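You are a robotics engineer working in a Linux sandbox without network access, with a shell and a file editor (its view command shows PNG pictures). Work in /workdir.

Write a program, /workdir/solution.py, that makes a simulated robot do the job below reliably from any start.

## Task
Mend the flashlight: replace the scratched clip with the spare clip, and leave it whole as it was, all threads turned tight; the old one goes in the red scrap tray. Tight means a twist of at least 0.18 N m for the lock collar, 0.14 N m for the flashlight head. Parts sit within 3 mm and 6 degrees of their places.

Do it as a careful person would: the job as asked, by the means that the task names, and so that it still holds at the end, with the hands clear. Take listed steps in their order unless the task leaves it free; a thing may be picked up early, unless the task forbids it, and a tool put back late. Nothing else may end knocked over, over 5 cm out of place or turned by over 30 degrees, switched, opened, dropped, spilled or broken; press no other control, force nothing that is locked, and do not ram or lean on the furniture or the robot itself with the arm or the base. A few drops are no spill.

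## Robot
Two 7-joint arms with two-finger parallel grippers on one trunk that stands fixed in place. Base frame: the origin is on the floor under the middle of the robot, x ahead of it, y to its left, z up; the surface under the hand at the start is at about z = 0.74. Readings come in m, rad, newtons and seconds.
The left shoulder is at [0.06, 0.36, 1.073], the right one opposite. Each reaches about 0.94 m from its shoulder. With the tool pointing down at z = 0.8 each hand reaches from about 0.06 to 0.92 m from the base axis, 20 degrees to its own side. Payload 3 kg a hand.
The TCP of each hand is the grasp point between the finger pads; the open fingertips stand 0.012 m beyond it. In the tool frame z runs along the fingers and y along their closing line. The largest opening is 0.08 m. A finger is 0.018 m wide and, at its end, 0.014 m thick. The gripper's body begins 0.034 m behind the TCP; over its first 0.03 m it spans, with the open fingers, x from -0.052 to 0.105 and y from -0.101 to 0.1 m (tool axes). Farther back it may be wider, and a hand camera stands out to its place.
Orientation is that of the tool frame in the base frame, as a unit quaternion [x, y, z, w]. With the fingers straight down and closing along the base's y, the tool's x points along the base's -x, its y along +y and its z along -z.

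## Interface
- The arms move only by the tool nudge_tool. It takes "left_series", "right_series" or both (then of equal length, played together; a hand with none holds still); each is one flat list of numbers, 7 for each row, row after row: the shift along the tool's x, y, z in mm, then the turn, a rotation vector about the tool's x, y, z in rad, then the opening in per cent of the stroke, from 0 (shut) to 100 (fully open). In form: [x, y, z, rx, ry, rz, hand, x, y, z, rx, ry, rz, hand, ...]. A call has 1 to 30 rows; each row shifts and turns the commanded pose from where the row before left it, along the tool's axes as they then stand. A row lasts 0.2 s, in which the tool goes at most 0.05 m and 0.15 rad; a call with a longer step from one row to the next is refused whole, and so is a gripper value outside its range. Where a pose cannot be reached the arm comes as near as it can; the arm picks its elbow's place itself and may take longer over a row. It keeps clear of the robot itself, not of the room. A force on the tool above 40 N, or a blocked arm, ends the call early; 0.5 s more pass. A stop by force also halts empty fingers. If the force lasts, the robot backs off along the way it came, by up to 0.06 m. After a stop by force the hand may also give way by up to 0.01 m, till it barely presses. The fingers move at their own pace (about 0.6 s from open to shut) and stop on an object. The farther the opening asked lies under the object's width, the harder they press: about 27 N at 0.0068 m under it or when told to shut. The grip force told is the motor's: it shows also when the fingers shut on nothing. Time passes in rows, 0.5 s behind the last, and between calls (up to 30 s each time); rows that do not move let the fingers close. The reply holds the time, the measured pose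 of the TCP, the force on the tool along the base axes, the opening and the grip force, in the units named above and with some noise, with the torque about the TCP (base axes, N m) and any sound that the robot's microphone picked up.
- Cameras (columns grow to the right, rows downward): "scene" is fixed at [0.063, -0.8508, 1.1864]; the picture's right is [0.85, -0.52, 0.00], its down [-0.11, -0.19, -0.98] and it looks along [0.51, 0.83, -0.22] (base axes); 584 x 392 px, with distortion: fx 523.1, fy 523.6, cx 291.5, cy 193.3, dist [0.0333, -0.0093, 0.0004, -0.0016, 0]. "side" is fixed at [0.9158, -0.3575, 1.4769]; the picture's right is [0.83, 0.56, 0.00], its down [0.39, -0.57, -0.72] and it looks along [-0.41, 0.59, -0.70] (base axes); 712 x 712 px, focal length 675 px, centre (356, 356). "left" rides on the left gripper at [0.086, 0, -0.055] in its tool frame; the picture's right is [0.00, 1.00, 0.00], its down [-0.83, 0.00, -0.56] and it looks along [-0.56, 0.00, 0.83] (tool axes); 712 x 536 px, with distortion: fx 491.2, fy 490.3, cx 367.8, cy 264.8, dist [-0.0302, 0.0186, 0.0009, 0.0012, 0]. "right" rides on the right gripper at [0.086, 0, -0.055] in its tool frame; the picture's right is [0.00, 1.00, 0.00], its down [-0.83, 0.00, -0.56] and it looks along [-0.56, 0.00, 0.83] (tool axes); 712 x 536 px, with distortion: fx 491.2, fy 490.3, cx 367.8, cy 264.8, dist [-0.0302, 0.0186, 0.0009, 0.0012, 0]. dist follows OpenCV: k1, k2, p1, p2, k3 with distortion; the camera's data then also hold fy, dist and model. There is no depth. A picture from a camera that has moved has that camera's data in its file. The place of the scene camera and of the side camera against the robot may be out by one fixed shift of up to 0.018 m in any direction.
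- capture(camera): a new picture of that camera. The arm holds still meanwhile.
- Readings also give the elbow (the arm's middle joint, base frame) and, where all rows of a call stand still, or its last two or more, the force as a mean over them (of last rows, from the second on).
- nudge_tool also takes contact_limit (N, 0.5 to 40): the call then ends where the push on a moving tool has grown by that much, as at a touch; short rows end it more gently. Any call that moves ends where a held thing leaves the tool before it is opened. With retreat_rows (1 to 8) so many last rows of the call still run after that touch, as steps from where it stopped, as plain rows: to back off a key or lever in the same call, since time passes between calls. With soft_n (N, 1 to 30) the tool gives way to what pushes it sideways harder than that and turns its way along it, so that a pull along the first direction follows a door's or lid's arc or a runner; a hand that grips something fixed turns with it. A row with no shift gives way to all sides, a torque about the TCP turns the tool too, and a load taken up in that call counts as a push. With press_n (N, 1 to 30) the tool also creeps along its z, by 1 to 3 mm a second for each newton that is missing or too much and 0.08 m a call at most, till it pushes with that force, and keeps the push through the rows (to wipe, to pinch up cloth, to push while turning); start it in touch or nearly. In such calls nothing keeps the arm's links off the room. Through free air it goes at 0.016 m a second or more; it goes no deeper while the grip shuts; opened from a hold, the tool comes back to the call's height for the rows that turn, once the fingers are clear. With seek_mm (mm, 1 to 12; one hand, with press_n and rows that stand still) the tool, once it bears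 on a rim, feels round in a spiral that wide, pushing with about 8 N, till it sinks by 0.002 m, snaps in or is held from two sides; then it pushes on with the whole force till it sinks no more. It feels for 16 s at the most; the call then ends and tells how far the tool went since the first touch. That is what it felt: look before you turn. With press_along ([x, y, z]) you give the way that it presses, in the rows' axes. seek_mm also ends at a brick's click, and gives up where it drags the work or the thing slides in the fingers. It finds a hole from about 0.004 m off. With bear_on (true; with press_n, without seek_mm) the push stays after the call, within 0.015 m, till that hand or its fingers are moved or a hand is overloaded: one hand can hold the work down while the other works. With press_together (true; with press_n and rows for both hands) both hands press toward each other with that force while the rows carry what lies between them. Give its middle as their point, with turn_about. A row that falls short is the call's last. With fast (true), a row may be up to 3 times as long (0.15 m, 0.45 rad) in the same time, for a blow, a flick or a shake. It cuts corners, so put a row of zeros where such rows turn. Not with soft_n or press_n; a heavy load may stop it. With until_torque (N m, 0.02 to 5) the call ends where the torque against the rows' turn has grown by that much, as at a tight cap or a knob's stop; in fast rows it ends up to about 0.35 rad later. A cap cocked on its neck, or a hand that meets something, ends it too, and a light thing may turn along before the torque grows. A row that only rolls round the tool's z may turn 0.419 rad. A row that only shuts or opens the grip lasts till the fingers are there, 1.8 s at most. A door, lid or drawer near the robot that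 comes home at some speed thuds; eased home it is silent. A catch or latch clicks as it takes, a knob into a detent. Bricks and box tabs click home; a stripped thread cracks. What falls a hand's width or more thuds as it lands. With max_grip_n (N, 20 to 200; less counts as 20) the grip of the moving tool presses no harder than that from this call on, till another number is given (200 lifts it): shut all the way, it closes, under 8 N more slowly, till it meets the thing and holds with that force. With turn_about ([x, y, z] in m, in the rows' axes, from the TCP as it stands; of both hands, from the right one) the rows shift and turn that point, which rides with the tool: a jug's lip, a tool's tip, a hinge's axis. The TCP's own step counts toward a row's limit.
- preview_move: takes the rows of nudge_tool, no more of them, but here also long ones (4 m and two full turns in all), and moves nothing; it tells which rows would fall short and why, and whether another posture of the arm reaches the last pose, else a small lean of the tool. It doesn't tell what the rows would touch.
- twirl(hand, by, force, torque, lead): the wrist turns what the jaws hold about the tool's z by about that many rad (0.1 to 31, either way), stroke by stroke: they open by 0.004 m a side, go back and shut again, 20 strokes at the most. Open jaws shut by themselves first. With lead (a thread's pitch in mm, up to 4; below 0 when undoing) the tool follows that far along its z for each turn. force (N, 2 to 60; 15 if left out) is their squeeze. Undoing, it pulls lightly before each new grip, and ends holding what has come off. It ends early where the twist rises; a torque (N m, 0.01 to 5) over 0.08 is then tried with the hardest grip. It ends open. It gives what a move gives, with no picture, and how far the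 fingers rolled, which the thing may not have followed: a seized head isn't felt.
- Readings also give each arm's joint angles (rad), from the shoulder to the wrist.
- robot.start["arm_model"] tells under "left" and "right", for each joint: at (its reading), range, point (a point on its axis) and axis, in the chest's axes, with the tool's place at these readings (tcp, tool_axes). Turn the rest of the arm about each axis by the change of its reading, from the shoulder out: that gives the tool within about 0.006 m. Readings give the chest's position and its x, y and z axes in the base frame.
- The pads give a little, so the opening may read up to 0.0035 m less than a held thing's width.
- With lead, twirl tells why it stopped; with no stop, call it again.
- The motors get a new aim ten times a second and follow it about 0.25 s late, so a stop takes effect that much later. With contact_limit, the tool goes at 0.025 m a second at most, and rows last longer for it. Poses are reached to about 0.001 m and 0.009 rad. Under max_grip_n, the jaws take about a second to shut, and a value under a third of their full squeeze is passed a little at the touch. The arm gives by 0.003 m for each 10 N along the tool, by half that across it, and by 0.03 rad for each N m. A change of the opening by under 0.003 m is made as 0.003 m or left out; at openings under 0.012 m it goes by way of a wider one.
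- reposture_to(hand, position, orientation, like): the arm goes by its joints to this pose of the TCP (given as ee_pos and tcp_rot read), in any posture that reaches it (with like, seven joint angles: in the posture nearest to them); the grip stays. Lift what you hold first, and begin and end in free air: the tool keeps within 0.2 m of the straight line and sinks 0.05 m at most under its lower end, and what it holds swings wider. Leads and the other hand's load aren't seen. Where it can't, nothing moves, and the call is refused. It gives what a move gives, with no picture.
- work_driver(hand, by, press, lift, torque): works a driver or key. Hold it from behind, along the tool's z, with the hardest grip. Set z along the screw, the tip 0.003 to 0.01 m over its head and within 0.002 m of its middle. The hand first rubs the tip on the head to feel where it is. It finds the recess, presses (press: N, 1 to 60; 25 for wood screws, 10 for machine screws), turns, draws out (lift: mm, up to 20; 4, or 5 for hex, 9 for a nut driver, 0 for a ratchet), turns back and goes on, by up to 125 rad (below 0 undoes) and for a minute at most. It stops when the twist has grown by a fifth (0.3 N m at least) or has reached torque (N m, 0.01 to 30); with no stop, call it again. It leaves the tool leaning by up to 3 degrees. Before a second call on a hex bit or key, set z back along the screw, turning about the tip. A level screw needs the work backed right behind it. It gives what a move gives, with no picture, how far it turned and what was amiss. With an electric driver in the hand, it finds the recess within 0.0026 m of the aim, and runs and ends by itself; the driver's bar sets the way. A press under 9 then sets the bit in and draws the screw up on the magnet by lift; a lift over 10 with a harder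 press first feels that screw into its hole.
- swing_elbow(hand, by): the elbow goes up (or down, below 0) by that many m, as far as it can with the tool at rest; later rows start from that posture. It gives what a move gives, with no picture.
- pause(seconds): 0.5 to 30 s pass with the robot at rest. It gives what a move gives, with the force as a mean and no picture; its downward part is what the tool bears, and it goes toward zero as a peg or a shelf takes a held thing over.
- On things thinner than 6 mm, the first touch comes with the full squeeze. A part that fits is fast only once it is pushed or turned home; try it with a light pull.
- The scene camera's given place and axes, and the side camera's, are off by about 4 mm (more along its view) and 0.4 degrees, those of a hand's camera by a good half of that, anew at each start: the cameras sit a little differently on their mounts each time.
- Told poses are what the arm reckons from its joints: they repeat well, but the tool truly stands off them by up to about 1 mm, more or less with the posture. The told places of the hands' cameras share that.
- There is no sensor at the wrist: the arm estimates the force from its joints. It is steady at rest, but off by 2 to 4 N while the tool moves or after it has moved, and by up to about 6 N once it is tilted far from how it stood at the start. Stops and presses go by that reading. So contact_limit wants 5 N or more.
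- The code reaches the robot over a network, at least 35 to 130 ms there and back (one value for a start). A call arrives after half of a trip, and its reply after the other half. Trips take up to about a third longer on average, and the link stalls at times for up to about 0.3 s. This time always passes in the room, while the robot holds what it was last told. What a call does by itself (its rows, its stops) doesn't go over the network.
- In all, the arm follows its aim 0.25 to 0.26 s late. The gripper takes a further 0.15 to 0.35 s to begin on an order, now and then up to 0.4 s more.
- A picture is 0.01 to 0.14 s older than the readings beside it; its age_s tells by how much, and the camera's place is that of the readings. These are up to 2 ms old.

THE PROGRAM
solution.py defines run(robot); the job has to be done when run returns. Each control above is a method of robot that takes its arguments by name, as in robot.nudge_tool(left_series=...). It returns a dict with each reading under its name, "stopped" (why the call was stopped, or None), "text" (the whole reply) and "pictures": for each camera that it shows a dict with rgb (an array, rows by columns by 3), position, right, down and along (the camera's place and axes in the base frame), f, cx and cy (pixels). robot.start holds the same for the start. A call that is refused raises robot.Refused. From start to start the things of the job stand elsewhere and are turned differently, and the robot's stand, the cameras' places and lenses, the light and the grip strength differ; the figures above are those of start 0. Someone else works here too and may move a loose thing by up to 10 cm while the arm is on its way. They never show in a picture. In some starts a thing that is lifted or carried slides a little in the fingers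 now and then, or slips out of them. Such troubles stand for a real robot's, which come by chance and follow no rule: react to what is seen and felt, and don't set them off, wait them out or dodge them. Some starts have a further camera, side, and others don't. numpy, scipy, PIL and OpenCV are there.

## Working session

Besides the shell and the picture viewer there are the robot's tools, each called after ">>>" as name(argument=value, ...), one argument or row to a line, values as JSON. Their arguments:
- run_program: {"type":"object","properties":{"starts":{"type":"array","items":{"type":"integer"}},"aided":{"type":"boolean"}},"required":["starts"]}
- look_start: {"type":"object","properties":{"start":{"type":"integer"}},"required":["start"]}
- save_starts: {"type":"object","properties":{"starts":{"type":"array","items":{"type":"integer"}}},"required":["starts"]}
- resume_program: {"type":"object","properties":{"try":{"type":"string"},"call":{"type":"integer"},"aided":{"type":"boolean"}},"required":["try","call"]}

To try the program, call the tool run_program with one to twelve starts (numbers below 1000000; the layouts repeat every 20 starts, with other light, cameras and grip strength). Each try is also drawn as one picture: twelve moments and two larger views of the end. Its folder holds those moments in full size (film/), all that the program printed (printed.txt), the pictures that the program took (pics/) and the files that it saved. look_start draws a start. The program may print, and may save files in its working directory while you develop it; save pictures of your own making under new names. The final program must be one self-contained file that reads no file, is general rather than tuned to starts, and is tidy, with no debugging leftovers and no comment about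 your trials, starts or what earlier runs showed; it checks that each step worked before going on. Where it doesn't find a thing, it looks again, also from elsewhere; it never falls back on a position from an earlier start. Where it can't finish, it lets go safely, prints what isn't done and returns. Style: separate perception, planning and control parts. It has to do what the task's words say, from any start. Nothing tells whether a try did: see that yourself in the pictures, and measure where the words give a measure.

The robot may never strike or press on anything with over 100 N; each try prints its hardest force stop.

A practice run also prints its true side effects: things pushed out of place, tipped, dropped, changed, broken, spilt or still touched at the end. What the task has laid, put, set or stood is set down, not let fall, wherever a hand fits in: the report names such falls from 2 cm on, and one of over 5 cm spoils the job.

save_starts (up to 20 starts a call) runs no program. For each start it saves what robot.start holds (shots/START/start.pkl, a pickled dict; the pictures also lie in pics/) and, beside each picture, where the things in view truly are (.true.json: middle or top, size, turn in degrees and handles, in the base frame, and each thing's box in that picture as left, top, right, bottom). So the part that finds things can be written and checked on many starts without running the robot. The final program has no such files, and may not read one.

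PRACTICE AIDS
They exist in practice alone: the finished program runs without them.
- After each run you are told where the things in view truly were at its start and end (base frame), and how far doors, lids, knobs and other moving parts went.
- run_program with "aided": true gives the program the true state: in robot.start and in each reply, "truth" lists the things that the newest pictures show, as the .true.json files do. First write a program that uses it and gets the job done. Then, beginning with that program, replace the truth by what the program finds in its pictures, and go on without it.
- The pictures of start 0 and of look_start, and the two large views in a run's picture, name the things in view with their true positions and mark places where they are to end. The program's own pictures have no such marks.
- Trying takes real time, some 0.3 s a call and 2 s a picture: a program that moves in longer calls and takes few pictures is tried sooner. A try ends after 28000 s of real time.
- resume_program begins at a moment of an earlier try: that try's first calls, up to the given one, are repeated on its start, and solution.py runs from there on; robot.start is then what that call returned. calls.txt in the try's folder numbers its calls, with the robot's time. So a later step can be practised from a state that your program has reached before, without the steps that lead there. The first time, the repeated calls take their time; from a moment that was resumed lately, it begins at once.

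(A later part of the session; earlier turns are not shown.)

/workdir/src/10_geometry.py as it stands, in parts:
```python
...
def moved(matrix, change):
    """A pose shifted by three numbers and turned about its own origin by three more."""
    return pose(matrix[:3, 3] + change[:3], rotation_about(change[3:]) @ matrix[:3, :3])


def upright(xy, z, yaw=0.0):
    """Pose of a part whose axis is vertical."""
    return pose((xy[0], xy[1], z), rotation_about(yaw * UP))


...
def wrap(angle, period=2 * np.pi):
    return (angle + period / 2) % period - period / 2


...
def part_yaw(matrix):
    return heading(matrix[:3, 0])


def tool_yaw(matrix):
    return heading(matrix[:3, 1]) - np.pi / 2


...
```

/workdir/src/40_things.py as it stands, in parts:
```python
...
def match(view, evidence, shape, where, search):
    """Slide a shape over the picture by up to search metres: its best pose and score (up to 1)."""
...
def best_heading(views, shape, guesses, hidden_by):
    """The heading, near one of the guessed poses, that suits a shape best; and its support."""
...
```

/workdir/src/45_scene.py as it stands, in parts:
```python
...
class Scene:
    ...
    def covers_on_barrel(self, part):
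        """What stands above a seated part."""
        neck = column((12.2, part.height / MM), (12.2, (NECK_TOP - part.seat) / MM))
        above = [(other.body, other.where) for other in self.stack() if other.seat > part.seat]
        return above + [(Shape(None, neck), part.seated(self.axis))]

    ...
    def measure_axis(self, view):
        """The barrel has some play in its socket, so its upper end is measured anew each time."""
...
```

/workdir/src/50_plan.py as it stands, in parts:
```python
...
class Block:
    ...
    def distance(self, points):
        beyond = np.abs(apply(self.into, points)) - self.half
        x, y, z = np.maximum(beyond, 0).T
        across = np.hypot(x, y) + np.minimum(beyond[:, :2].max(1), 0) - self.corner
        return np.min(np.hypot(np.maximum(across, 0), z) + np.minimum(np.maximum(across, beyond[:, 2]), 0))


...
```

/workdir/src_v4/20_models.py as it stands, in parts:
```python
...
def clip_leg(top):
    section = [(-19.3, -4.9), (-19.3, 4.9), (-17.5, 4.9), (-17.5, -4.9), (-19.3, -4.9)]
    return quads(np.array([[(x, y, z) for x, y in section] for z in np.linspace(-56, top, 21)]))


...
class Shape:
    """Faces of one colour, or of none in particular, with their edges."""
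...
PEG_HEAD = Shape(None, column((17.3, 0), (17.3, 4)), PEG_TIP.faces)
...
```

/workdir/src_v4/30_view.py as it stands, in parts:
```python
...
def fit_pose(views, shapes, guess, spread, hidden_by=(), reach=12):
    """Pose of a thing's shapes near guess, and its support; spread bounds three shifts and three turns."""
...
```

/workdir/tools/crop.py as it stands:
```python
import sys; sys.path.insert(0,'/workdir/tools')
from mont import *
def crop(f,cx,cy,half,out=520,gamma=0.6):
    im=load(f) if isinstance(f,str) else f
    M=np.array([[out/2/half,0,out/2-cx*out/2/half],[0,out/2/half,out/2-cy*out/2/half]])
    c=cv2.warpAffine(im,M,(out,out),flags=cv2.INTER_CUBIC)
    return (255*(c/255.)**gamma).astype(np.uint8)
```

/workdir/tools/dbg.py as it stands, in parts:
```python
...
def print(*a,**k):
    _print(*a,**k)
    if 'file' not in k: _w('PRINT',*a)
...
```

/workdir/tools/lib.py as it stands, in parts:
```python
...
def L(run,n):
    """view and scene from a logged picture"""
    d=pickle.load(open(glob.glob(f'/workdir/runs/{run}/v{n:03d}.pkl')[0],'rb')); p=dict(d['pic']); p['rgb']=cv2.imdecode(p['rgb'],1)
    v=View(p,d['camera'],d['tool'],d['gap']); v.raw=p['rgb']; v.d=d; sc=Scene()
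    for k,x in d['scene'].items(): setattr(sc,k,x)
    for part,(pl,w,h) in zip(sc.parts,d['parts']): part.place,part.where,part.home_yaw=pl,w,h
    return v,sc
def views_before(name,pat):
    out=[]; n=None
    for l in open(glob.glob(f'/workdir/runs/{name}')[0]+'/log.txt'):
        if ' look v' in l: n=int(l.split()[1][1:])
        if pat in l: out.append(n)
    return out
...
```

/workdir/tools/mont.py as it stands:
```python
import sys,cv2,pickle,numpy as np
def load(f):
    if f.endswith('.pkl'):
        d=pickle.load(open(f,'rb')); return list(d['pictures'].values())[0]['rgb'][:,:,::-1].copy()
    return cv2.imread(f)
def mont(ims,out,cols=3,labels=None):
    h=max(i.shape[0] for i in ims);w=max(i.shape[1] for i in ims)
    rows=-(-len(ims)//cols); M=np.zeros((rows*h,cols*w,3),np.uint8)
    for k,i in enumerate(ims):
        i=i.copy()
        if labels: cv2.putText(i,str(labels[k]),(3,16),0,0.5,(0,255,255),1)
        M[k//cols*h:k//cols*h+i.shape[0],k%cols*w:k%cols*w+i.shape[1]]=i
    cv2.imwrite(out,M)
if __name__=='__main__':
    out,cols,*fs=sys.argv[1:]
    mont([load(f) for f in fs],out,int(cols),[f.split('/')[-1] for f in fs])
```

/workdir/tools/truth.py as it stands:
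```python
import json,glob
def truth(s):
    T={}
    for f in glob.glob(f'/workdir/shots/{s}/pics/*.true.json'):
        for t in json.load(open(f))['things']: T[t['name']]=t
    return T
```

```bash
cd /workdir; tail -n +301 src/70_job.py; cat tools/inject.py; cat tools/dbg.py; cat tools/lib.py
```

```text
                self.travel(raised(where @ self.grasp, 0.04))
                if not self.set_down(where, short=0.006):
                    raise Trouble(f"the {part.name} met something above the bench")
                return self.let_go("bench" if tilt(where) < 0.1 else "lost")
            taken.append(where[:2, 3])
        raise Trouble("there is no free place on the bench")

    def put_in_tray(self, part):
        scene = self.scene
        for _ in range(5):
            expected = scene.tray
            where = self.choose_place("tray", tray_places(scene, part, self.grasp))
            view = self.hover_over(where, 0.09)
            if view is None:
                continue
            if not scene.find_tray(view):
                self.survey(TRAY)
            elif distance(scene.tray[:2, 3], expected[:2, 3]) < 0.004:
                self.travel(raised(where @ self.grasp, 0.05))
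                if not self.set_down(where, short=0.012):
                    raise Trouble(f"the {part.name} met something above the tray's floor")
                self.let_go("tray")
                return self.check_tray()
        raise Trouble("the tray keeps changing its place")

    def tray_is_filled(self):
        scene = self.scene
        views = (view for view in self.overviews() if TRAY in scene.update(view))
        return any(lies_in_tray(view, scene.tray, scene.covers()) for view in islice(views, 3))

    def check_tray(self):
        if not self.tray_is_filled():
            self.lose(self.scene.old)

    def put_on_flashlight(self, part):
        arm, scene = self.arm, self.scene
        where = self.choose_place("flashlight", flashlight_places(scene, part, self.grasp))
        hover = raised(where @ self.grasp, NECK_TOP - part.seat + 0.065)
        aside = -0.025 * np.sign(hover[:3, 1] @ (hover[:3, 3] - arm.shoulder)) * hover[:3, 1]
        self.travel(shifted(hover, aside))
        if not scene.measure_axis(self.check_load()):
            raise Trouble("the neck of the barrel is not seen")
        where[:2, 3] = scene.axis
        self.thread_on(part, self.choose_place("flashlight", [(where, 0.0)]))
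        yaw = tool_yaw(arm.tool)
        self.let_go("flashlight")
        self.inspect(part, yaw)

    def thread_on(self, part, seat):
        """Lower the held part over the neck; where it catches on the rim, aim a little to the side."""
        arm, over = self.arm, raised(seat, NECK_TOP - part.seat)
        arm.go(raised(over @ self.grasp, 0.065), raised(over @ self.grasp, 0.03), speed=0.08)
        if arm.lower(0.021):
            raise Trouble(f"the {part.name} met something above the neck")
        for offset in NECK_AIMS:
            self.check_load()
            aim = shifted(over @ self.grasp, rotation_about(tool_yaw(arm.tool) * UP) @ (*offset, 0))
            arm.line_up(aim)
            if self.set_down(raised(seat, THREAD_LENGTH if part is self.scene.top else 0), short=0.0025):
                return
            arm.lift(aim[2, 3] + 0.009 - arm.tool[2, 3])
        raise Trouble(f"the {part.name} does not go over the neck")

    # ---- The thread ----

    def grip_top(self, undo, **options):
        """Take the top with the wrist wound up for a stroke."""
        top = self.scene.top
        roll = STROKE_ROLLS[(self.arm.handedness > 0) != undo]
        yaw = yaw_for_roll(self.arm, self.scene.axis, roll)
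        self.inspect(top, yaw)
        self.close_on(top, tool_pose((top.tips + FINGERTIP) * UP, yaw - part_yaw(top.where)), **options)

    def regrip(self, angle, **options):
        """Let go of the top, roll the wrist by angle and take it again."""
        arm, top = self.arm, self.scene.top
        arm.set_fingers(top.width + 2 * FINGER_ROOM)
        if arm.roll(angle):
            raise Trouble("the wrist was stopped")
        arm.set_fingers(0, **options)
        if not self.holds(top):
            raise Trouble("the fingers did not close on the top")

    def unscrew(self):
        self.use(self.arms[0])
        arm, scene, top = self.arm, self.scene, self.scene.top
        self.grip_top(True, max_grip_n=200)
        for stroke in range(1, 17):
            if arm.roll(-np.pi, -THREAD_PITCH / 2):
                raise Trouble("the top does not turn")
            top.where = upright(scene.axis, top.seat + THREAD_LENGTH, tool_yaw(arm.tool))
            grasp = tool_pose((arm.tool[2, 3] - top.where[2, 3]) * UP)
            if stroke * THREAD_PITCH / 2 > THREAD_LENGTH * 1.1 and self.comes_off(top):
                self.held, self.grasp, top.place = top, grasp, "hand"
                arm.lift(0.012)
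                return
            self.regrip(np.pi)
        raise Trouble("the top does not come off")

    def steady_twist(self):
        before = self.arm.twist
        self.arm.play([STILL])
        return (before + self.arm.twist) / 2

    def try_twist(self):
        """Creep on with the full grip, then let go: the twist that the top bore.

        The reading's zero wanders as the arm moves, so only its drop on letting go is trusted.
        """
        arm = self.arm
        slack = arm.twist
        arm.set_fingers(0, max_grip_n=200)
        for _ in range(8):
            arm.roll(0.012)
            if arm.twist - slack > TIGHT_TWIST + 0.08:
                break
        loaded = self.steady_twist()
        arm.set_fingers(self.scene.top.width + 2 * FINGER_ROOM)
        return loaded - self.steady_twist()

    def tighten(self):
        """Tells whether the top is at the end of its thread and has borne the full twist there."""
        self.arm.set_fingers(self.scene.top.width + 2 * FINGER_ROOM)
        twists = [self.try_twist()]
        while len(twists) < 12 and np.mean(twists[-2:]) > 0.1:
            twists.append(self.try_twist())
            if len(twists) >= 3 and np.mean(twists[-3:]) > TIGHT_TWIST:
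                return True
        return len(twists) == 12 and np.mean(twists[-6:]) > LEAST_TWIST

    def screw_on(self):
        """Tells whether the top got tight."""
        self.use(self.arms[0])
        arm, top = self.arm, self.scene.top
        self.grip_top(False, max_grip_n=22)
        for _ in range(14):
            start = tool_yaw(arm.tool)
            if arm.roll(np.pi, THREAD_PITCH / 2, until_torque=0.25) and self.tighten():
                arm.lift(HOVER)
                top.where = top.seated(self.scene.axis)
                return True
            self.regrip(-((start - tool_yaw(arm.tool) + 0.5) % (2 * np.pi) - 0.5), max_grip_n=22)
        arm.set_fingers(top.width + 2 * FINGER_ROOM)
        arm.lift(HOVER)
        return False

    # ---- Whole steps ----

    def arrived(self, part, goal):
        if part.place != goal or goal != "flashlight" or part is self.scene.top:
            return part.place == goal
        return abs(part.where[2, 3] - part.seat) < 0.002 and abs(part.askew - THREAD_DRAG) < np.radians(2.5)

    def back_off(self):
        """After a step that failed: note a part that is gone, and rise clear."""
        arm = self.arm
        if self.held and not self.holds(self.held):
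            self.held.where = arm.tool @ inverse(self.grasp)
            self.held.place, self.held = "lost", None
        if not self.held:
            arm.set_fingers(min(max(arm.gap, 0.042) + 2 * FINGER_ROOM, 0.06))
        if arm.tool[2, 3] < 1.0:
            arm.retreat()

    def put(self, part, goal):
        """Put the held part at its goal or, if this grasp does not allow that, on the bench."""
        scene = self.scene
        where, _ = best_place(self.arm, scene, part, self.grasp, goal, PLACES[goal](scene, part, self.grasp))
        if where is None or goal == "bench":
            self.put_on_bench(part)
        elif goal == "tray":
            self.put_in_tray(part)
        else:
            self.put_on_flashlight(part)

    def move(self, part, goal):
        """Do whatever brings a part nearer to its goal, until it is there."""
        troubles, troubled = 0, False
        for _ in range(MOST_ACTIONS):
            if self.arrived(part, goal):
                return
            self.sidestep = (0.0, 0.4, -0.4)[troubles % 3]
            try:
                if part.place == "lost":
                    self.search(part)
                elif part.place != "hand":
                    self.take(part, goal)
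                else:
                    if troubled:
                        self.survey()
                    self.put(part, goal)
                troubled = False
            except Trouble as trouble:
                troubles, troubled = troubles + 1, True
                if troubles == MOST_TROUBLES:
                    raise
                print(f"Trying again: {trouble}.")
                self.back_off()
                if part.place == "astray":
                    part.place = "lost"
        raise Trouble(f"the {part.name} could not be put on the {goal}")

    def is_closed(self):
        """Measure the flashlight from all round; tells whether the top is all the way down."""
        scene = self.scene
        if not any(scene.measure_whole(self.look_round(rise)) for rise in (0.0, 0.02, 0.04)):
            raise Trouble("the flashlight does not look as it should")
        return scene.top.where[2, 3] < scene.top.seat + THREAD_LENGTH / 2

    def close_up(self):
        """Screw the top tight; if its thread does not take, set it on anew."""
        for _ in range(4):
            try:
                if self.screw_on() and self.is_closed():
                    return
                self.move(self.scene.top, "bench")
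            except Trouble as trouble:
                print(f"Trying again: {trouble}.")
                self.back_off()
            self.move(self.scene.top, "flashlight")
        raise Trouble("the flashlight does not close")

    def check_headings(self):
        for part in (self.scene.spare, self.scene.lanyard):
            if abs(part.askew) > np.radians(6):
                raise Trouble(f"tightening has turned the {part.name} by {np.degrees(part.askew):.0f} degrees")

    def give_up(self):
        """Set down whatever is held, and take the hand away."""
        self.back_off()
        try:
            if self.held:
                self.put_on_bench(self.held)
            self.stand_aside()
        except Trouble:
            if self.held:
                self.arm.lower(self.arm.tool[2, 3] - BENCH)
                self.held = None
            self.back_off()

    def steps(self):
        scene = self.scene
        return [
            ("find the flashlight", self.find_flashlight),
            ("take off the top", lambda: self.move(scene.top, "bench")),
            ("take off the lanyard ring", lambda: self.move(scene.lanyard, "bench")),
            ("take off the grip ring", lambda: self.move(scene.grip, "bench")),
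            ("lay the scratched clip in the tray", lambda: self.move(scene.old, "tray")),
            ("fit the spare clip", lambda: self.move(scene.spare, "flashlight")),
            ("put back the grip ring", lambda: self.move(scene.grip, "flashlight")),
            ("put back the lanyard ring", lambda: self.move(scene.lanyard, "flashlight")),
            ("put back the top", lambda: self.move(scene.top, "flashlight")),
            ("screw the top tight", self.close_up),
            ("see that the scratched clip is still in the tray", self.check_tray),
            ("see that clip and lanyard eye point as they did", self.check_headings),
        ]


def run(robot):
    job = Job(robot)
    steps = job.steps()
    for index, (_, step) in enumerate(steps):
        try:
            step()
        except (Trouble, robot.Refused) as trouble:
            job.give_up()
            print(f"Stopped: {trouble}. Not done: {'; '.join(name for name, _ in steps[index:])}.")
            return
    print("The flashlight is mended.")
# ---- development: let parts go at random moments ----
_SEED,_CHANCE=2,{'top':(0,.7),'lanyard ring':(0,.4),'grip ring':(0,.6),'scratched clip':(.6,0),'spare clip':(1,1)}
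MOST_TROUBLES=10
_st=dict(rng=None,held=None,rows=None,done=set())
_follow=Arm.follow
def _f(arm,path,rests=0,**o):
    j=_job[0]
    if j.held is not _st['held']:
        _st['held']=j.held; _st['rows']=None
        if j.held is not None:
            if _st['rng'] is None: _st['rng']=np.random.default_rng(_SEED+int(abs(j.scene.axis[0]*1e7+j.scene.axis[1]*1e8))%100000)
            key=(j.held.name,j.scene.spare.place=='flashlight')
            if key not in _st['done'] and _st['rng'].random()<_CHANCE[j.held.name][key[1]]: _st['rows']=int(_st['rng'].integers(2,45))
            _st['done'].add(key)
    if _st['rows'] is not None:
        if _st['rows']<len(path):
            k=_st['rows']; _st['rows']=None
            r=_follow(arm,path[:k+1],0,**o)
            arm.set_fingers(arm.gap+.005); arm.play([STILL]); arm.set_fingers(0)
            _w('INJECT',j.held.name,_t(arm.tool))
            return 'the held thing left the tool (injected)'
        _st['rows']-=len(path)
    return _follow(arm,path,rests,**o)
Arm.follow=_f
# ---- development logging ----
import pickle as _pickle, traceback as _tb, sys as _sys
_log=open('log.txt','w'); _n=[0]; _T={}; _job=[None]; _calls=[0]
def _w(*a): print(*a,file=_log,flush=True)
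def _p(m): return '[%s] y%.1f t%.1f'%(' '.join('%.1f'%v for v in m[:3,3]*1000),np.degrees(part_yaw(m)),np.degrees(tilt(m)))
def _t(m): return '[%s] y%.1f l%.1f'%(' '.join('%.1f'%v for v in m[:3,3]*1000),np.degrees(wrap(tool_yaw(m))),np.degrees(np.arccos(np.clip(-m[2,2],-1,1))))
def _who(): return '<'.join(f.name for f in _tb.extract_stack()[::-1] if f.name[0] not in '_<' and f.name not in('nudge_tool','go','play','follow','run','move','main','look'))[:50]
class _Robot:
    def __init__(s,r): s._r=r; s.start=r.start; s.Refused=r.Refused
    def nudge_tool(s,**k):
        r=s._r.nudge_tool(**k); _calls[0]+=1; side='left' if 'left_series' in k else 'right'
        m=pose(r[side+'_ee_pos'],Rotation.from_quat(r[side+'_tcp_rot']).as_matrix())
        extra=[l for l in r['text'].split('\n') if not l.startswith(('left','right','clock','chest','truth','stopped'))]
        _w('#%d t%.0f'%(_calls[0],r['clock']),side[0],_who(),_t(m),'gap%.1f'%(r[side+'_finger_gap']*1000),'G%.0f'%r[side+'_finger_force'],'Fz',r[side+'_ft_force'][2],'Tz',r[side+'_ft_torque'][2],'STOP '+r['stopped'].split(': ',1)[-1][:60] if r['stopped'] else '',extra or '')
        return r
    def capture(s,**k):
        r=s._r.capture(**k); _calls[0]+=1; _T.clear(); _T.update({t['name']:t for t in r.get('truth',[])}); s._pic=r['pictures'][k['camera']]; return r
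def _wrap(cls,name,show):
    f=getattr(cls,name) if not isinstance(cls,dict) else cls[name]
    def _g(*a,**k):
        r=f(*a,**k); _w('     ',name,show(r,*a)); return r
    setattr(cls,name,_g) if not isinstance(cls,dict) else cls.__setitem__(name,_g)
def _seen(view,arm):
    _n[0]+=1; j=_job[0]
    st={k:v for k,v in vars(j.scene).items() if isinstance(v,np.ndarray)}
    pic=dict(arm.robot._pic); pic['rgb']=cv2.imencode('.png',pic['rgb'])[1]
    _pickle.dump(dict(pic=pic,camera=view.camera,tool=view.tool,gap=view.gap,scene=st,parts=[(p.place,p.where,p.home_yaw) for p in j.scene.parts],grasp=j.grasp,truth=dict(_T)),open('v%03d.pkl'%_n[0],'wb'))
    return 'v%03d #%d %s '%(_n[0],_calls[0],_who())+'; '.join('%s %s y%s t%s'%(n,t['centre'],t['yaw'],t.get('tilt')) for n,t in _T.items() if j.held and 'centre' in t and (n==j.held.name or j.held.name=='top' and 'head' in n))
_wrap(Arm,'look',_seen)
_wrap(globals(),'fit_grasp',lambda r,v,p,g:'%s sup %.2f change mm %s deg %s -> %s'%(_job[0].held.name,r[1],((inverse(r[0])-inverse(g))[:3,3]*1000).round(1),np.degrees(rotation_vector(inverse(r[0])@g)).round(1),_p(v.tool@inverse(r[0]))))
_wrap(Scene,'measure_axis',lambda r,s,v:(r,(s.axis*1000).round(1)))
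_wrap(Scene,'measure_seated',lambda r,s,v,p:(p.name,r and _p(p.where)))
_wrap(Scene,'measure_whole',lambda r,s,v:(r,[_p(p.where) for p in s.stack() if p is not s.grip]))
_wrap(Scene,'suspects',lambda r,s,v,p:(p.name,[(x*1000).round() for x in r],_T.get('flashlight head' if p is s.top else p.name)))
_wrap(globals(),'locate',lambda r,v,p,n:(p.name,_p(r[0]),round(r[1],2)))
_wrap(globals(),'lies_in_tray',lambda r,*a:r)
_wrap(Job,'choose_place',lambda r,s,g,o:(g,_p(r),'tool',_t(r@s.grasp)))
_wrap(Scene,'find_part',lambda r,s,v,p:(p.name,r and _p(p.where)))
_wrap(Scene,'find_tray',lambda r,s,v:r and _p(s.tray))
_wrap(globals(),'calibrate',lambda r,*a:((r[0][:3,3]*1000).round(1),(rotation_vector(r[0])*1000).round(1),round(r[3],2)))
_wrap(globals(),'plan_pick',lambda r,a,s,p,g:r and (p.name,r[0].side,_t(r[1]),'world',_t(p.where@r[1])))
_wrap(globals(),'plan_shove',lambda r,a,s,p:(p.name,r[0].side,_t(r[1]),_t(r[2])))
_wrap(Job,'comes_off',lambda r,s,p:(p.name,r))
_wrap(Scene,'measure_leg',lambda r,s,v:(r,_p(s.spare.where)))
_wrap(Job,'try_twist',lambda r,*a:round(r,2))
_print=print
def print(*a,**k):
    _print(*a,**k)
    if 'file' not in k: _w('PRINT',*a)
_init=Job.__init__
def _i(s,r): _job[0]=s; _init(s,r)
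Job.__init__=_i
_run=run
def run(robot): _run(_Robot(robot))
import glob,pickle,sys
sys.path.insert(0,'/workdir/tools')
exec(''.join(open(f).read() for f in sorted(glob.glob('/workdir/src/[1-9]*.py'))))
from mont import mont
from truth import truth
def draw(img,view,shape,where,hidden=(),col=(0,255,255),zoom=1):
    pts,px,n=outline(view,shape,where,hidden)
    for p in px: cv2.circle(img,tuple((((p+0.5)*zoom-0.5)*16).astype(int)),12,col,-1,shift=4)
def bgr(view): return np.ascontiguousarray(view.raw[:,:,::-1]) if hasattr(view,'raw') else np.clip(view.rgb[:,:,::-1],0,255).astype(np.uint8)
from crop import crop
MOUNT=pose((0.086,0,-0.055),Rotation.from_matrix(np.column_stack([(0,1,0),(-0.8269,0,-0.5623),(-0.5623,0,0.8269)])).as_matrix())
I4=np.eye(4)
def V(f,side='left',fix=I4):
    d=pickle.load(open(f if f.endswith('pkl') else f'/workdir/runs/{f}.pkl','rb')); p=d['pictures'][side]
    tool=pose(d[side+'_ee_pos'],told_camera(p)[:3,:3]@MOUNT[:3,:3].T)
    v=View(p,tool@MOUNT@fix,tool,d[side+'_finger_gap']); v.raw=p['rgb']; v.d=d; return v
def overlay(v,items,half=120,centre=None,out=520):
    c=v.project(items[0][1][None,:3,3])[0] if centre is None else np.array(centre,float)
    im=crop(bgr(v),c[0],c[1],half,out); k=out/2/half
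    for it in items:
        pts,px,n=outline(v,it[0],it[1],it[2] if len(it)>2 else ())
        for p in px: cv2.circle(im,tuple((((p-c)*k+out/2)*16).astype(int)),16,(0,255,255),-1,shift=4)
    return im
def D(s,run='012'): return pickle.load(open(f'/workdir/runs/{run}_start{s}/data.pkl','rb'))
def W(d,fix=I4):
    side=d['side']; p=d['pictures'][side]
    tool=pose(d[side+'_ee_pos'],told_camera(p)[:3,:3]@MOUNT[:3,:3].T)
    v=View(p,tool@MOUNT@fix,tool,d[side+'_finger_gap']); v.raw=p['rgb']; v.d=d; return v
def L(run,n):
    """view and scene from a logged picture"""
    d=pickle.load(open(glob.glob(f'/workdir/runs/{run}/v{n:03d}.pkl')[0],'rb')); p=dict(d['pic']); p['rgb']=cv2.imdecode(p['rgb'],1)
    v=View(p,d['camera'],d['tool'],d['gap']); v.raw=p['rgb']; v.d=d; sc=Scene()
    for k,x in d['scene'].items(): setattr(sc,k,x)
    for part,(pl,w,h) in zip(sc.parts,d['parts']): part.place,part.where,part.home_yaw=pl,w,h
    return v,sc
def views_before(name,pat):
    out=[]; n=None
    for l in open(glob.glob(f'/workdir/runs/{name}')[0]+'/log.txt'):
        if ' look v' in l: n=int(l.split()[1][1:])
        if pat in l: out.append(n)
    return out
def sheet(ims,cols,f='/workdir/view/a.png'):
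    ims=list(ims)
    while len(ims)%cols: ims.append(ims[0]*0)
    cv2.imwrite(f,np.vstack([np.hstack(ims[i:i+cols]) for i in range(0,len(ims),cols)]))
```

```bash
cd /workdir/tools; cat t50.py; echo ------; cat t30.py; echo -----; cat t31.py; echo ----; cat ed.py; ls ../runs | tail -45 | tr '\n' ' '; nproc
```

```text
from lib import *
ns=views_before('027_start51',"measure_seated ('scratched"); print(ns[:6])
ims=[]
for n in ns[:3]:
    v,sc=L('027_start51',n); part=sc.old; sc.measure_axis(v); res=[]
    for turn in (0,.22,-.22,.44,-.44):
        w,s=fit_pose([v],part.details,moved(upright(sc.axis,part.seat,0),(0,0,0,0,0,turn)),(0.0004, 0.0004, 0.002, 0, 0, 0.1),sc.covers_on_barrel(part)); res.append((round(np.degrees(part_yaw(w))),round(s,2)))
    print(n,res)
    ims.append(overlay(v,[(CLIP,upright(sc.axis,part.seat,0),sc.covers_on_barrel(part))],half=150,centre=v.project(np.r_[sc.axis,.825][None])[0]))
ims[2]=overlay(v,[],half=150,centre=v.project(np.r_[sc.axis,.825][None])[0])
sheet(ims,3)
------
import glob,pickle,sys,re
import numpy as np
def yaw(m): return np.degrees(np.arctan2(m[1,0],m[0,0]))
run,name,idx=sys.argv[1],sys.argv[2],int(sys.argv[3])
who={}
for l in open(f'/workdir/runs/{run}/log.txt'):
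    if ' look v' in l: who[l.split()[1]]=l.split()[3]
last=None
for f in sorted(glob.glob(f'/workdir/runs/{run}/v*.pkl')):
    d=pickle.load(open(f,'rb')); t=d['truth'].get(name); pl,w,h=d['parts'][idx]
    if t and w is not None:
        cur=(pl,round(yaw(w)),t['yaw']+90)
        if cur!=last: print(f[-8:-4],who[f[-8:-4]][:40],cur)
        last=cur
-----
import glob,pickle,sys,re
import numpy as np
for d in sorted(glob.glob('/workdir/runs/'+sys.argv[1])):
    rows=[]
    who={}
    for l in open(d+'/log.txt'):
        if ' look v' in l: who[l.split()[1]]=l.split()[3]
    fs=sorted(glob.glob(d+'/v*.pkl')); before=after=first=None; seen={}
    for f in fs:
        x=pickle.load(open(f,'rb')); seen.update({k:v['yaw']+90 for k,v in x['truth'].items() if 'yaw' in v}); w=who[f[-8:-4]]
        g=lambda:[int(seen.get(n,999)) for n in ('flashlight barrel','spare clip','grip ring','lanyard ring')]+[int((seen.get('flashlight head',0)-seen.get('lock collar',0)+180)%360-180)]
        if 'screw_on' in w and before is None: before=g()
        if before is not None and 'screw_on' not in w and after is None and 'look_round' in w or before is not None and f==fs[-1] and after is None: after=g()
    tw=[float(l.split()[-1]) for l in open(d+'/log.txt') if l.strip().startswith('try_twist')]
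    if before: print(d[14:],'before',before,'after',after,tw)
----
def ed(name,*pairs):
    import glob
    f=glob.glob(f'/workdir/src/{name}*.py')[0]; s=open(f).read()
    for a,b in zip(pairs[::2],pairs[1::2]):
        assert s.count(a)==1,(s.count(a),a)
        s=s.replace(a,b)
    open(f,'w').write(s)
023_start22 023_start23 023_start24 023_start25 023_start26 023_start27 023_start28 023_start29 023_start30 023_start31 023_start32 024_start21 024_start26 024_start27 024_start28 025_start0 025_start10 025_start13 025_start3 025_start4 025_start5 026_start33 026_start34 026_start35 026_start36 026_start37 026_start38 026_start39 026_start41 026_start42 026_start43 026_start44 026_start45 027_start46 027_start47 027_start48 027_start49 027_start50 027_start51 027_start52 027_start53 027_start54 027_start55 027_start56 027_start57 2
```

```bash
cd /workdir/tools; cat > t51.py <<'E'
from lib import *
import os
LEG=Shape(None,clip_leg(4))
out=[]
for d in sorted(glob.glob('/workdir/runs/02[567]_*')):
    run=os.path.basename(d)
    for pat,attr in (("measure_seated ('scratched",'old'),("measure_seated ('spare",'spare')):
        for n in views_before(run,pat):
            v,sc=L(run,n); part=getattr(sc,attr)
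            t=v.d['truth'].get(part.name)
            if not t or part.place!='flashlight' or t['centre'][2]<.81: continue
            if not sc.measure_axis(v): continue
            res=[]
            cov=sc.covers_on_barrel(part)
            exp=np.degrees(part_yaw(part.where))
            for turn in (0,.22,-.22,.44,-.44):
                w,s=fit_pose([v],part.details,moved(part.where,(0,0,0,0,0,turn)),(0.0004, 0.0004, 0.002, 0, 0, 0.1),cov); res.append((round(np.degrees(part_yaw(w)),1),round(s,2)))
            res2=[]
            for turn in (0,.22,-.22,.44,-.44):
                g=upright(sc.axis,part.seat,part_yaw(part.where)+turn)
                y,s=best_heading([v],LEG,[g],cov+[(PEG_HEAD,g)]); res2.append((round(np.degrees(y),1),round(s,2)))
            print(run,n,attr,'truth',t['yaw']+90,'exp %.1f'%exp,'cam %.0f'%np.degrees(wrap(tool_yaw(v.tool))),' '.join('%.0f:%.2f'%r for r in res),'|',' '.join('%.0f:%.2f'%r for r in res2),flush=True)
E
python3 t51.py
```

```text
025_start0 22 old truth 0.0 exp -0.1 cam 0 0:0.90 1:0.90 0:0.90 32:0.49 -31:0.54 | 1:1.00 1:1.00 1:1.00 33:0.48 -31:0.60
025_start0 31 spare truth 2.0 exp 0.9 cam 32 1:0.69 2:0.66 1:0.68 38:0.35 -33:0.50 | 2:0.67 2:0.64 1:0.71 39:0.32 -38:0.44
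025_start3 25 old truth -2.0 exp 1.4 cam 1 -1:0.84 -1:0.85 -2:0.84 29:0.70 -23:0.61 | -1:1.00 -1:1.00 -1:1.00 30:0.67 -33:0.45
025_start3 39 spare truth 3.0 exp 2.1 cam 19 2:0.88 3:0.85 1:0.90 32:0.60 -31:0.62 | 0:0.83 0:0.78 -0:0.85 46:0.49 -34:0.55
025_start4 22 old truth 1.0 exp 0.1 cam -0 2:0.58 2:0.59 -22:0.56 28:0.54 -23:0.57 | 2:1.00 2:1.00 2:1.00 34:0.52 -31:0.55
025_start4 31 spare truth 1.0 exp 1.0 cam 1 1:0.97 1:0.97 1:0.97 32:0.54 -30:0.55 | 2:1.00 2:1.00 2:1.00 32:0.52 -30:0.52
025_start5 22 old truth 1.0 exp 0.2 cam 0 1:0.79 1:0.79 1:0.78 33:0.48 -31:0.55 | 2:1.00 2:1.00 2:1.00 34:0.48 -30:0.60
025_start5 30 old truth 1.0 exp 1.4 cam 1 1:0.83 1:0.83 1:0.84 34:0.43 -30:0.51 | 2:0.99 2:0.99 2:0.99 35:0.50 -30:0.57
025_start5 44 spare truth 2.0 exp 1.4 cam 32 1:0.74 8:0.67 -13:0.52 8:0.66 -32:0.57 | 5:0.43 6:0.43 3:0.69 40:0.38 -32:0.33
026_start33 22 old truth 1.0 exp 0.4 cam 0 2:0.89 2:0.89 2:0.89 34:0.44 -30:0.60 | 2:1.00 2:1.00 2:1.00 35:0.52 -29:0.62
026_start33 35 spare truth 1.0 exp 1.4 cam 17 2:0.86 2:0.85 -13:0.63 33:0.55 -32:0.57 | 5:0.79 5:0.79 -28:0.55 36:0.33 -29:0.55
026_start34 22 old truth 1.0 exp 0.8 cam 1 1:0.84 1:0.84 1:0.82 32:0.56 -32:0.44 | -1:0.99 -1:0.99 -1:0.99 31:0.64 -34:0.48
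026_start34 32 spare truth 2.0 exp 1.6 cam -14 2:0.88 3:0.88 2:0.91 36:0.63 -36:0.59 | 3:0.91 3:0.89 3:0.91 37:0.43 -36:0.81
026_start35 22 old truth 1.0 exp 0.2 cam 0 2:0.84 2:0.84 1:0.84 25:0.61 -29:0.65 | 3:1.00 3:1.00 3:1.00 35:0.48 -29:0.62
026_start35 36 spare truth 1.0 exp 1.1 cam 1 1:0.98 1:0.98 0:0.98 31:0.57 -31:0.56 | -1:1.00 -1:1.00 -1:1.00 30:0.95 -34:0.55
026_start36 22 old truth 1.0 exp 1.1 cam 1 2:0.86 2:0.85 1:0.85 34:0.50 -29:0.62 | 3:0.99 3:0.99 3:0.99 36:0.50 -29:0.62
026_start36 37 spare truth -3.0 exp 1.8 cam 3 -4:0.97 26:0.55 -4:0.96 27:0.55 -36:0.57 | -4:1.00 26:0.50 -4:1.00 26:0.50 -37:0.55
026_start36 39 spare truth -3.0 exp -3.9 cam -3 -4:0.97 -4:0.97 -4:0.97 28:0.68 -35:0.57 | -4:1.00 -4:1.00 -4:1.00 27:0.93 -36:0.52
026_start36 44 spare truth 3.0 exp 2.4 cam 2 2:0.98 2:0.98 2:0.98 33:0.69 -29:0.60 | 2:0.99 2:0.99 2:0.99 33:0.95 -30:0.52
026_start37 22 old truth 2.0 exp -0.6 cam -1 3:0.92 3:0.92 -28:0.72 22:0.63 -28:0.72 | 4:1.00 4:1.00 -27:0.93 37:0.52 -27:0.93
026_start37 31 spare truth 0.0 exp 0.5 cam 0 1:0.97 1:0.97 1:0.97 32:0.51 -30:0.57 | 1:0.99 1:0.99 1:0.99 33:0.48 -30:0.62
026_start38 22 old truth 1.0 exp 0.8 cam 1 1:0.84 1:0.86 1:0.86 26:0.58 -31:0.54 | 1:1.00 1:1.00 1:1.00 34:0.50 -31:0.57
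026_start38 35 spare truth 2.0 exp 1.6 cam 18 1:0.88 2:0.90 1:0.83 30:0.45 -30:0.56 | 1:0.76 2:0.76 1:0.79 31:0.55 -32:0.55
026_start39 22 old truth 0.0 exp -0.1 cam -0 0:0.55 0:0.55 0:0.55 32:0.53 -32:0.47 | 0:1.00 0:1.00 0:1.00 32:0.57 -32:0.50
026_start41 22 old truth 1.0 exp 0.2 cam 0 1:0.90 1:0.90 1:0.88 33:0.51 -31:0.47 | 0:1.00 0:1.00 0:1.00 32:0.55 -32:0.55
026_start41 35 spare truth 2.0 exp 1.3 cam 2 1:0.98 1:0.98 1:0.98 31:0.67 -30:0.56 | 2:1.00 2:1.00 2:1.00 32:0.93 -29:0.50
026_start42 22 old truth 1.0 exp -0.1 cam -0 1:0.82 1:0.80 0:0.83 32:0.54 -31:0.47 | -1:1.00 -1:1.00 -1:1.00 31:0.55 -33:0.50
026_start42 31 spare truth 1.0 exp 0.9 cam 4 1:0.98 1:0.98 1:0.98 32:0.62 -30:0.58 | 2:1.00 2:1.00 2:1.00 33:0.64 -30:0.48
026_start43 22 old truth 1.0 exp 0.8 cam 1 0:0.84 0:0.84 0:0.84 32:0.56 -32:0.46 | -1:0.99 -1:0.99 -1:0.99 31:0.62 -34:0.48
026_start43 35 spare truth 3.0 exp 2.1 cam 19 2:0.83 2:0.84 1:0.84 31:0.45 -29:0.54 | 3:0.66 3:0.70 3:0.70 36:0.24 -30:0.50
026_start44 22 old truth 1.0 exp -0.4 cam -1 1:0.58 1:0.58 -28:0.60 23:0.60 -30:0.62 | 3:1.00 3:1.00 3:1.00 35:0.50 -29:0.64
026_start44 32 spare truth 1.0 exp 0.7 cam 1 0:0.98 1:0.98 0:0.97 30:0.64 -30:0.53 | -1:1.00 -1:1.00 -1:1.00 29:0.81 -32:0.50
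026_start45 22 old truth 1.0 exp 0.1 cam 0 0:0.83 0:0.83 0:0.84 32:0.47 -33:0.47 | -1:0.99 -1:0.99 -1:0.99 31:0.62 -34:0.48
026_start45 36 spare truth 2.0 exp 1.1 cam 31 1:0.71 2:0.74 0:0.68 32:0.34 -32:0.53 | 0:0.74 1:0.71 0:0.69 39:0.39 -36:0.37
027_start46 22 old truth 1.0 exp 0.3 cam 0 1:0.96 1:0.95 0:0.96 25:0.64 -24:0.61 | 1:1.00 1:1.00 1:1.00 33:0.50 -32:0.48
027_start47 22 old truth -3.0 exp 0.4 cam 0 -3:0.81 28:0.59 -3:0.80 28:0.62 -24:0.57 | -4:0.99 27:0.90 -4:0.99 27:0.90 -37:0.48
027_start48 22 old truth 0.0 exp 1.0 cam 1 1:0.88 2:0.86 1:0.89 33:0.45 -30:0.57 | 2:1.00 2:1.00 2:1.00 35:0.50 -29:0.57
027_start49 22 old truth 1.0 exp 0.3 cam 0 1:0.82 2:0.81 -29:0.65 34:0.48 -30:0.66 | 4:0.99 4:0.99 -28:0.71 36:0.45 -28:0.64
027_start49 30 old truth 1.0 exp 1.7 cam 2 1:0.84 2:0.84 1:0.85 34:0.48 -30:0.52 | 3:0.99 3:0.99 3:0.99 35:0.52 -30:0.60
027_start49 39 spare truth 2.0 exp 1.3 cam 17 1:0.90 1:0.90 1:0.89 32:0.55 -31:0.52 | 2:0.94 2:0.96 2:0.94 41:0.40 -32:0.57
027_start50 22 old truth 1.0 exp 0.1 cam 0 1:0.87 1:0.85 1:0.85 32:0.59 -31:0.43 | -1:1.00 -1:1.00 -1:1.00 31:0.60 -33:0.50
027_start51 26 old truth 1.0 exp 0.0 cam 0 1:0.54 1:0.53 -24:0.52 31:0.61 -30:0.47 | 3:1.00 3:1.00 3:1.00 34:0.50 -30:0.55
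027_start51 27 old truth 1.0 exp 31.1 cam 31 32:0.45 33:0.45 1:0.66 55:0.56 0:0.69 | 34:0.51 34:0.50 3:0.79 58:0.51 2:0.83
027_start51 28 old truth 1.0 exp 1.1 cam 1 1:0.55 1:0.53 -22:0.55 31:0.62 -23:0.54 | 3:1.00 3:1.00 3:1.00 34:0.81 -30:0.50
027_start51 30 old truth 1.0 exp 31.4 cam 31 32:0.44 33:0.42 1:0.71 55:0.53 0:0.73 | 33:0.50 34:0.54 2:0.98 58:0.46 2:0.95
027_start51 31 old truth 1.0 exp 0.9 cam 1 1:0.56 1:0.55 -22:0.54 31:0.60 -31:0.43 | 3:1.00 3:1.00 3:1.00 34:0.86 -30:0.50
027_start52 22 old truth 1.0 exp 0.5 cam 0 1:0.95 1:0.95 -26:0.59 23:0.62 -31:0.55 | 4:1.00 4:1.00 4:1.00 36:0.50 -29:0.57
027_start53 22 old truth 1.0 exp 0.9 cam 1 1:0.87 1:0.86 1:0.88 33:0.46 -30:0.54 | 2:0.99 2:0.99 2:0.99 34:0.50 -30:0.55
027_start54 22 old truth 1.0 exp 0.2 cam -0 1:0.84 1:0.81 1:0.82 34:0.47 -29:0.63 | 0:0.99 0:0.99 0:0.99 33:0.52 -32:0.62
027_start54 34 spare truth -2.0 exp -1.9 cam -2 -2:0.99 -2:0.99 -2:0.99 30:0.56 -33:0.63 | -2:1.00 -2:1.00 -2:1.00 30:0.48 -33:0.62
027_start54 39 spare truth 1.0 exp 1.1 cam 2 1:0.98 1:0.98 1:0.98 33:0.57 -30:0.61 | 2:0.99 2:0.99 2:0.99 33:0.52 -30:0.62
027_start55 22 old truth 0.0 exp 0.3 cam 0 1:0.80 1:0.80 0:0.81 33:0.46 -32:0.56 | 2:1.00 2:1.00 2:1.00 34:0.52 -30:0.60
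027_start55 36 spare truth 1.0 exp 1.2 cam 1 1:0.98 1:0.98 1:0.98 32:0.70 -31:0.62 | 0:0.99 0:0.99 0:0.99 31:0.95 -32:0.52
027_start56 22 old truth 1.0 exp 0.6 cam 0 2:0.86 2:0.85 -27:0.67 35:0.45 -28:0.66 | 4:1.00 4:1.00 -28:0.64 37:0.48 -28:0.64
027_start57 22 old truth 0.0 exp -1.4 cam -1 2:0.90 2:0.88 -29:0.66 22:0.59 -29:0.69 | 4:0.99 4:0.99 -28:0.79 37:0.48 -28:0.76
```

```bash
cd /workdir/tools; cat t36.py; cat > t52.py <<'E'
from lib import *
import os,re
names={'top':'flashlight head'}
for d in sorted(glob.glob('/workdir/runs/02[4567]_*')):
    run=os.path.basename(d); n=None; seen=set()
    for l in open(d+'/log.txt'):
        if ' look v' in l: n=int(l.split()[1][1:])
        if l.strip().startswith('locate'):
            m=re.match(r"\s*locate \('(.*?)', '\[(.*?)\] y(.*?) t(.*?)', (.*?)\)",l); name=m[1]; p=np.array(m[2].split(),float)/1000
            x=pickle.load(open(f'{d}/v{n:03d}.pkl','rb')); t=x['truth'].get(names.get(name,name)); ax=x['scene']['axis']
            err=round(1000*distance(t['centre'],p)) if t and 'centre' in t else None
            if float(m[5])>.5 or (err or 999)<45: print(run[4:],n,name[:6],'sup',m[5],'tilt',m[4],'z %.0f'%(p[2]*1000),'r %.0f'%(1000*distance(p[:2],ax)),'err',err)
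E
python3 t52.py
```

```text
from lib import *
import re,time
cases=[]
for d in sorted(glob.glob('/workdir/runs/022_start*')):
    run=d.split('/')[-1]; ns=[]; got=[]
    for l in open(d+'/log.txt'):
        if ' look v' in l: ns.append(int(l.split()[1][1:]))
        if l.startswith('CLOSE'):
            got.append(ns[-1])
            if len(got)==2: cases.append((run,l[6:].strip(),got)); got=[]
cases+=[('025_start10','top',[12,13]),('025_start10','top',[19,20]),('024_start26','top',[12,13])]
def truth_of(vs,name):
    for v in vs:
        t=v.d['truth'].get('flashlight head' if name=='top' else name)
        if t: return t
def centre(part,w): return apply(w,{'top':(0,0,.0245),'lanyard ring':(0,-.005,.003),'grip ring':(0,0,.004)}.get(part.name,(-.0015,0,-.026)))
if __name__=='__main__':
  rng=np.random.default_rng(0)
  for run,name,ns in cases:
    if len(sys.argv)>1 and sys.argv[1] not in name: continue
    vs=[L(run,n)[0] for n in ns]; sc=L(run,ns[0])[1]; part=[p for p in sc.parts if p.name==name][0]; t=truth_of(vs,name)
    if t is None: continue
    out=[]
    for rep in range(2):
        near=np.array(t['centre'])+rng.normal(0,.008,3)*(1,1,.5); t0=time.process_time()
        w,s=locate(vs,part,near); out.append('%s t%.0f s%.2f'%((1000*(centre(part,w)-t['centre'])).round(1),np.degrees(tilt(w)),s))
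    print(run[4:],name,'tilt',t.get('tilt'),' | '.join(out),'%.1fs'%(time.process_time()-t0))
start26 13 top sup 0.86 tilt 0.5 z 740 r 104 err 25
start10 13 top sup 0.53 tilt 95.1 z 763 r 80 err 26
start10 15 top sup 0.65 tilt 100.0 z 780 r 0 err 107
start10 20 top sup 0.56 tilt 92.4 z 765 r 81 err 27
start3 13 top sup 0.84 tilt 0.3 z 740 r 110 err 25
start5 60 top sup 0.83 tilt 0.3 z 740 r 103 err 25
start35 52 top sup 0.84 tilt 0.5 z 740 r 110 err 25
start36 68 top sup 0.82 tilt 0.5 z 740 r 110 err 25
start36 74 top sup 0.83 tilt 0.6 z 740 r 110 err 25
start36 80 top sup 0.82 tilt 0.8 z 740 r 110 err 25
start36 86 top sup 0.84 tilt 0.4 z 740 r 109 err 25
start36 92 top sup 0.85 tilt 0.5 z 740 r 109 err 25
start36 98 top sup 0.83 tilt 0.6 z 740 r 110 err 25
start36 104 top sup 0.82 tilt 0.6 z 740 r 109 err 25
start38 51 top sup 0.81 tilt 0.6 z 740 r 110 err 25
start38 57 top sup 0.8 tilt 0.5 z 739 r 110 err 26
start38 63 top sup 0.8 tilt 0.5 z 740 r 110 err 25
start38 69 top sup 0.82 tilt 0.3 z 739 r 110 err 26
start38 75 top sup 0.79 tilt 0.5 z 740 r 110 err 25
start38 81 top sup 0.79 tilt 0.4 z 740 r 110 err 26
start38 87 top sup 0.81 tilt 0.7 z 740 r 110 err 25
start39 36 spare  sup 0.87 tilt 179.0 z 745 r 213 err 25
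start39 41 spare  sup 0.88 tilt 178.9 z 745 r 213 err 26
start39 46 spare  sup 0.87 tilt 178.7 z 744 r 213 err 26
start39 51 spare  sup 0.85 tilt 178.9 z 745 r 213 err 25
start39 56 spare  sup 0.86 tilt 179.2 z 745 r 213 err 25
start39 61 spare  sup 0.85 tilt 178.8 z 745 r 213 err 25
start41 51 top sup 0.84 tilt 0.7 z 740 r 110 err 25
start41 57 top sup 0.84 tilt 0.5 z 740 r 110 err 25
start42 47 top sup 0.81 tilt 0.4 z 740 r 109 err 25
start43 51 top sup 0.82 tilt 0.7 z 740 r 109 err 25
start46 43 lanyar sup 0.89 tilt 1.0 z 740 r 155 err 5
start47 31 scratc sup 0.78 tilt 56.5 z 755 r 237 err 25
start47 43 scratc sup 0.77 tilt 56.6 z 755 r 237 err 26
start47 61 lanyar sup 0.98 tilt 1.4 z 740 r 105 err 6
start48 53 top sup 0.79 tilt 89.8 z 759 r 133 err 24
start48 61 top sup 0.63 tilt 89.3 z 759 r 109 err 24
start48 67 top sup 0.61 tilt 90.2 z 760 r 116 err 25
start48 73 top sup 0.87 tilt 0.5 z 740 r 127 err 25
start50 31 scratc sup 0.64 tilt 85.4 z 760 r 172 err 26
start50 43 scratc sup 0.56 tilt 90.7 z 759 r 171 err 25
start50 51 scratc sup 0.56 tilt 90.5 z 759 r 171 err 25
start50 59 scratc sup 0.61 tilt 90.6 z 759 r 171 err 25
start50 67 scratc sup 0.58 tilt 90.6 z 759 r 171 err 25
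start50 75 scratc sup 0.55 tilt 90.6 z 759 r 171 err 25
start50 83 scratc sup 0.6 tilt 90.5 z 759 r 171 err 26
start50 91 scratc sup 0.6 tilt 90.7 z 759 r 171 err 25
start50 99 scratc sup 0.48 tilt 91.8 z 760 r 172 err 25
start50 106 scratc sup 0.6 tilt 90.4 z 759 r 171 err 25
start50 114 scratc sup 0.62 tilt 90.5 z 758 r 171 err 26
start50 122 scratc sup 0.61 tilt 90.2 z 759 r 171 err 25
start51 40 scratc sup 0.62 tilt 145.5 z 754 r 122 err 26
start51 48 scratc sup 0.55 tilt 2.5 z 743 r 133 err 27
start51 50 scratc sup 0.75 tilt 178.6 z 746 r 133 err 24
start51 58 scratc sup 0.58 tilt 9.3 z 747 r 161 err 27
start51 60 scratc sup 0.64 tilt 2.6 z 765 r 413 err 544
start51 62 scratc sup 0.71 tilt 166.3 z 749 r 161 err 25
start51 70 scratc sup 0.61 tilt 13.9 z 744 r 161 err 30
start51 72 scratc sup 0.73 tilt 167.2 z 748 r 161 err 26
start51 80 scratc sup 0.64 tilt 9.8 z 747 r 161 err 28
start51 82 scratc sup 0.74 tilt 166.4 z 749 r 161 err 26
start51 90 scratc sup 0.59 tilt 17.6 z 744 r 161 err 30
start51 92 scratc sup 0.71 tilt 165.3 z 748 r 161 err 26
start51 100 scratc sup 0.59 tilt 13.8 z 744 r 161 err 30
start51 102 scratc sup 0.75 tilt 167.2 z 748 r 161 err 26
start51 110 scratc sup 0.63 tilt 9.9 z 746 r 161 err 28
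start51 112 scratc sup 0.73 tilt 166.5 z 748 r 161 err 26
start51 120 scratc sup 0.59 tilt 18.8 z 744 r 161 err 30
start51 122 scratc sup 0.71 tilt 164.6 z 748 r 161 err 26
start51 130 scratc sup 0.59 tilt 14.2 z 745 r 161 err 30
start51 132 scratc sup 0.71 tilt 168.0 z 748 r 161 err 26
start52 32 spare  sup 0.9 tilt 55.9 z 754 r 166 err 26
start52 37 spare  sup 0.91 tilt 89.9 z 758 r 233 err 26
start54 62 top sup 0.77 tilt 89.8 z 759 r 95 err 24
start55 60 top sup 0.92 tilt 90.0 z 760 r 100 err 25
start55 66 top sup 0.84 tilt 1.0 z 740 r 138 err 25
start56 52 top sup 0.54 tilt 88.0 z 693 r 33 err 171
start56 54 top sup 0.59 tilt 94.6 z 621 r 54 err 197
start56 56 top sup 0.58 tilt 89.2 z 752 r 14 err 182
start56 64 top sup 0.8 tilt 89.8 z 760 r 189 err 25
start56 71 top sup 0.85 tilt 0.7 z 740 r 112 err 25
start57 36 grip r sup 0.9 tilt 2.0 z 740 r 180 err None
start57 47 lanyar sup 0.87 tilt 0.8 z 740 r 122 err 5
start57 63 top sup 0.65 tilt 100.5 z 762 r 399 err 622
start57 73 top sup 0.38 tilt 84.4 z 760 r 205 err 21
start57 75 top sup 0.64 tilt 90.4 z 757 r 15 err 212
start57 78 top sup 0.64 tilt 87.5 z 194 r 179 err 658
start57 96 top sup 0.4 tilt 92.9 z 760 r 222 err 27
start57 100 top sup 0.69 tilt 91.1 z 757 r 16 err 238
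start57 103 top sup 0.67 tilt 86.0 z 765 r 42 err 184
start57 108 top sup 0.57 tilt 92.0 z 759 r 92 err 211
start57 113 top sup 0.57 tilt 89.0 z 758 r 128 err 238
start57 120 top sup 0.45 tilt 92.2 z 760 r 221 err 28
start57 124 top sup 0.69 tilt 91.3 z 757 r 16 err 238
start57 127 top sup 0.67 tilt 86.1 z 761 r 49 err 177
start57 132 top sup 0.62 tilt 88.7 z 760 r 95 err 209
start57 137 top sup 0.6 tilt 90.8 z 758 r 128 err 239
start57 144 top sup 0.38 tilt 90.7 z 760 r 224 err 28
start57 148 top sup 0.69 tilt 90.9 z 758 r 14 err 236
start57 161 top sup 0.59 tilt 83.1 z 537 r 192 err 291
start57 163 top sup 0.4 tilt 80.4 z 756 r 242 err 23
start57 167 top sup 0.55 tilt 88.4 z 760 r 95 err 208
```

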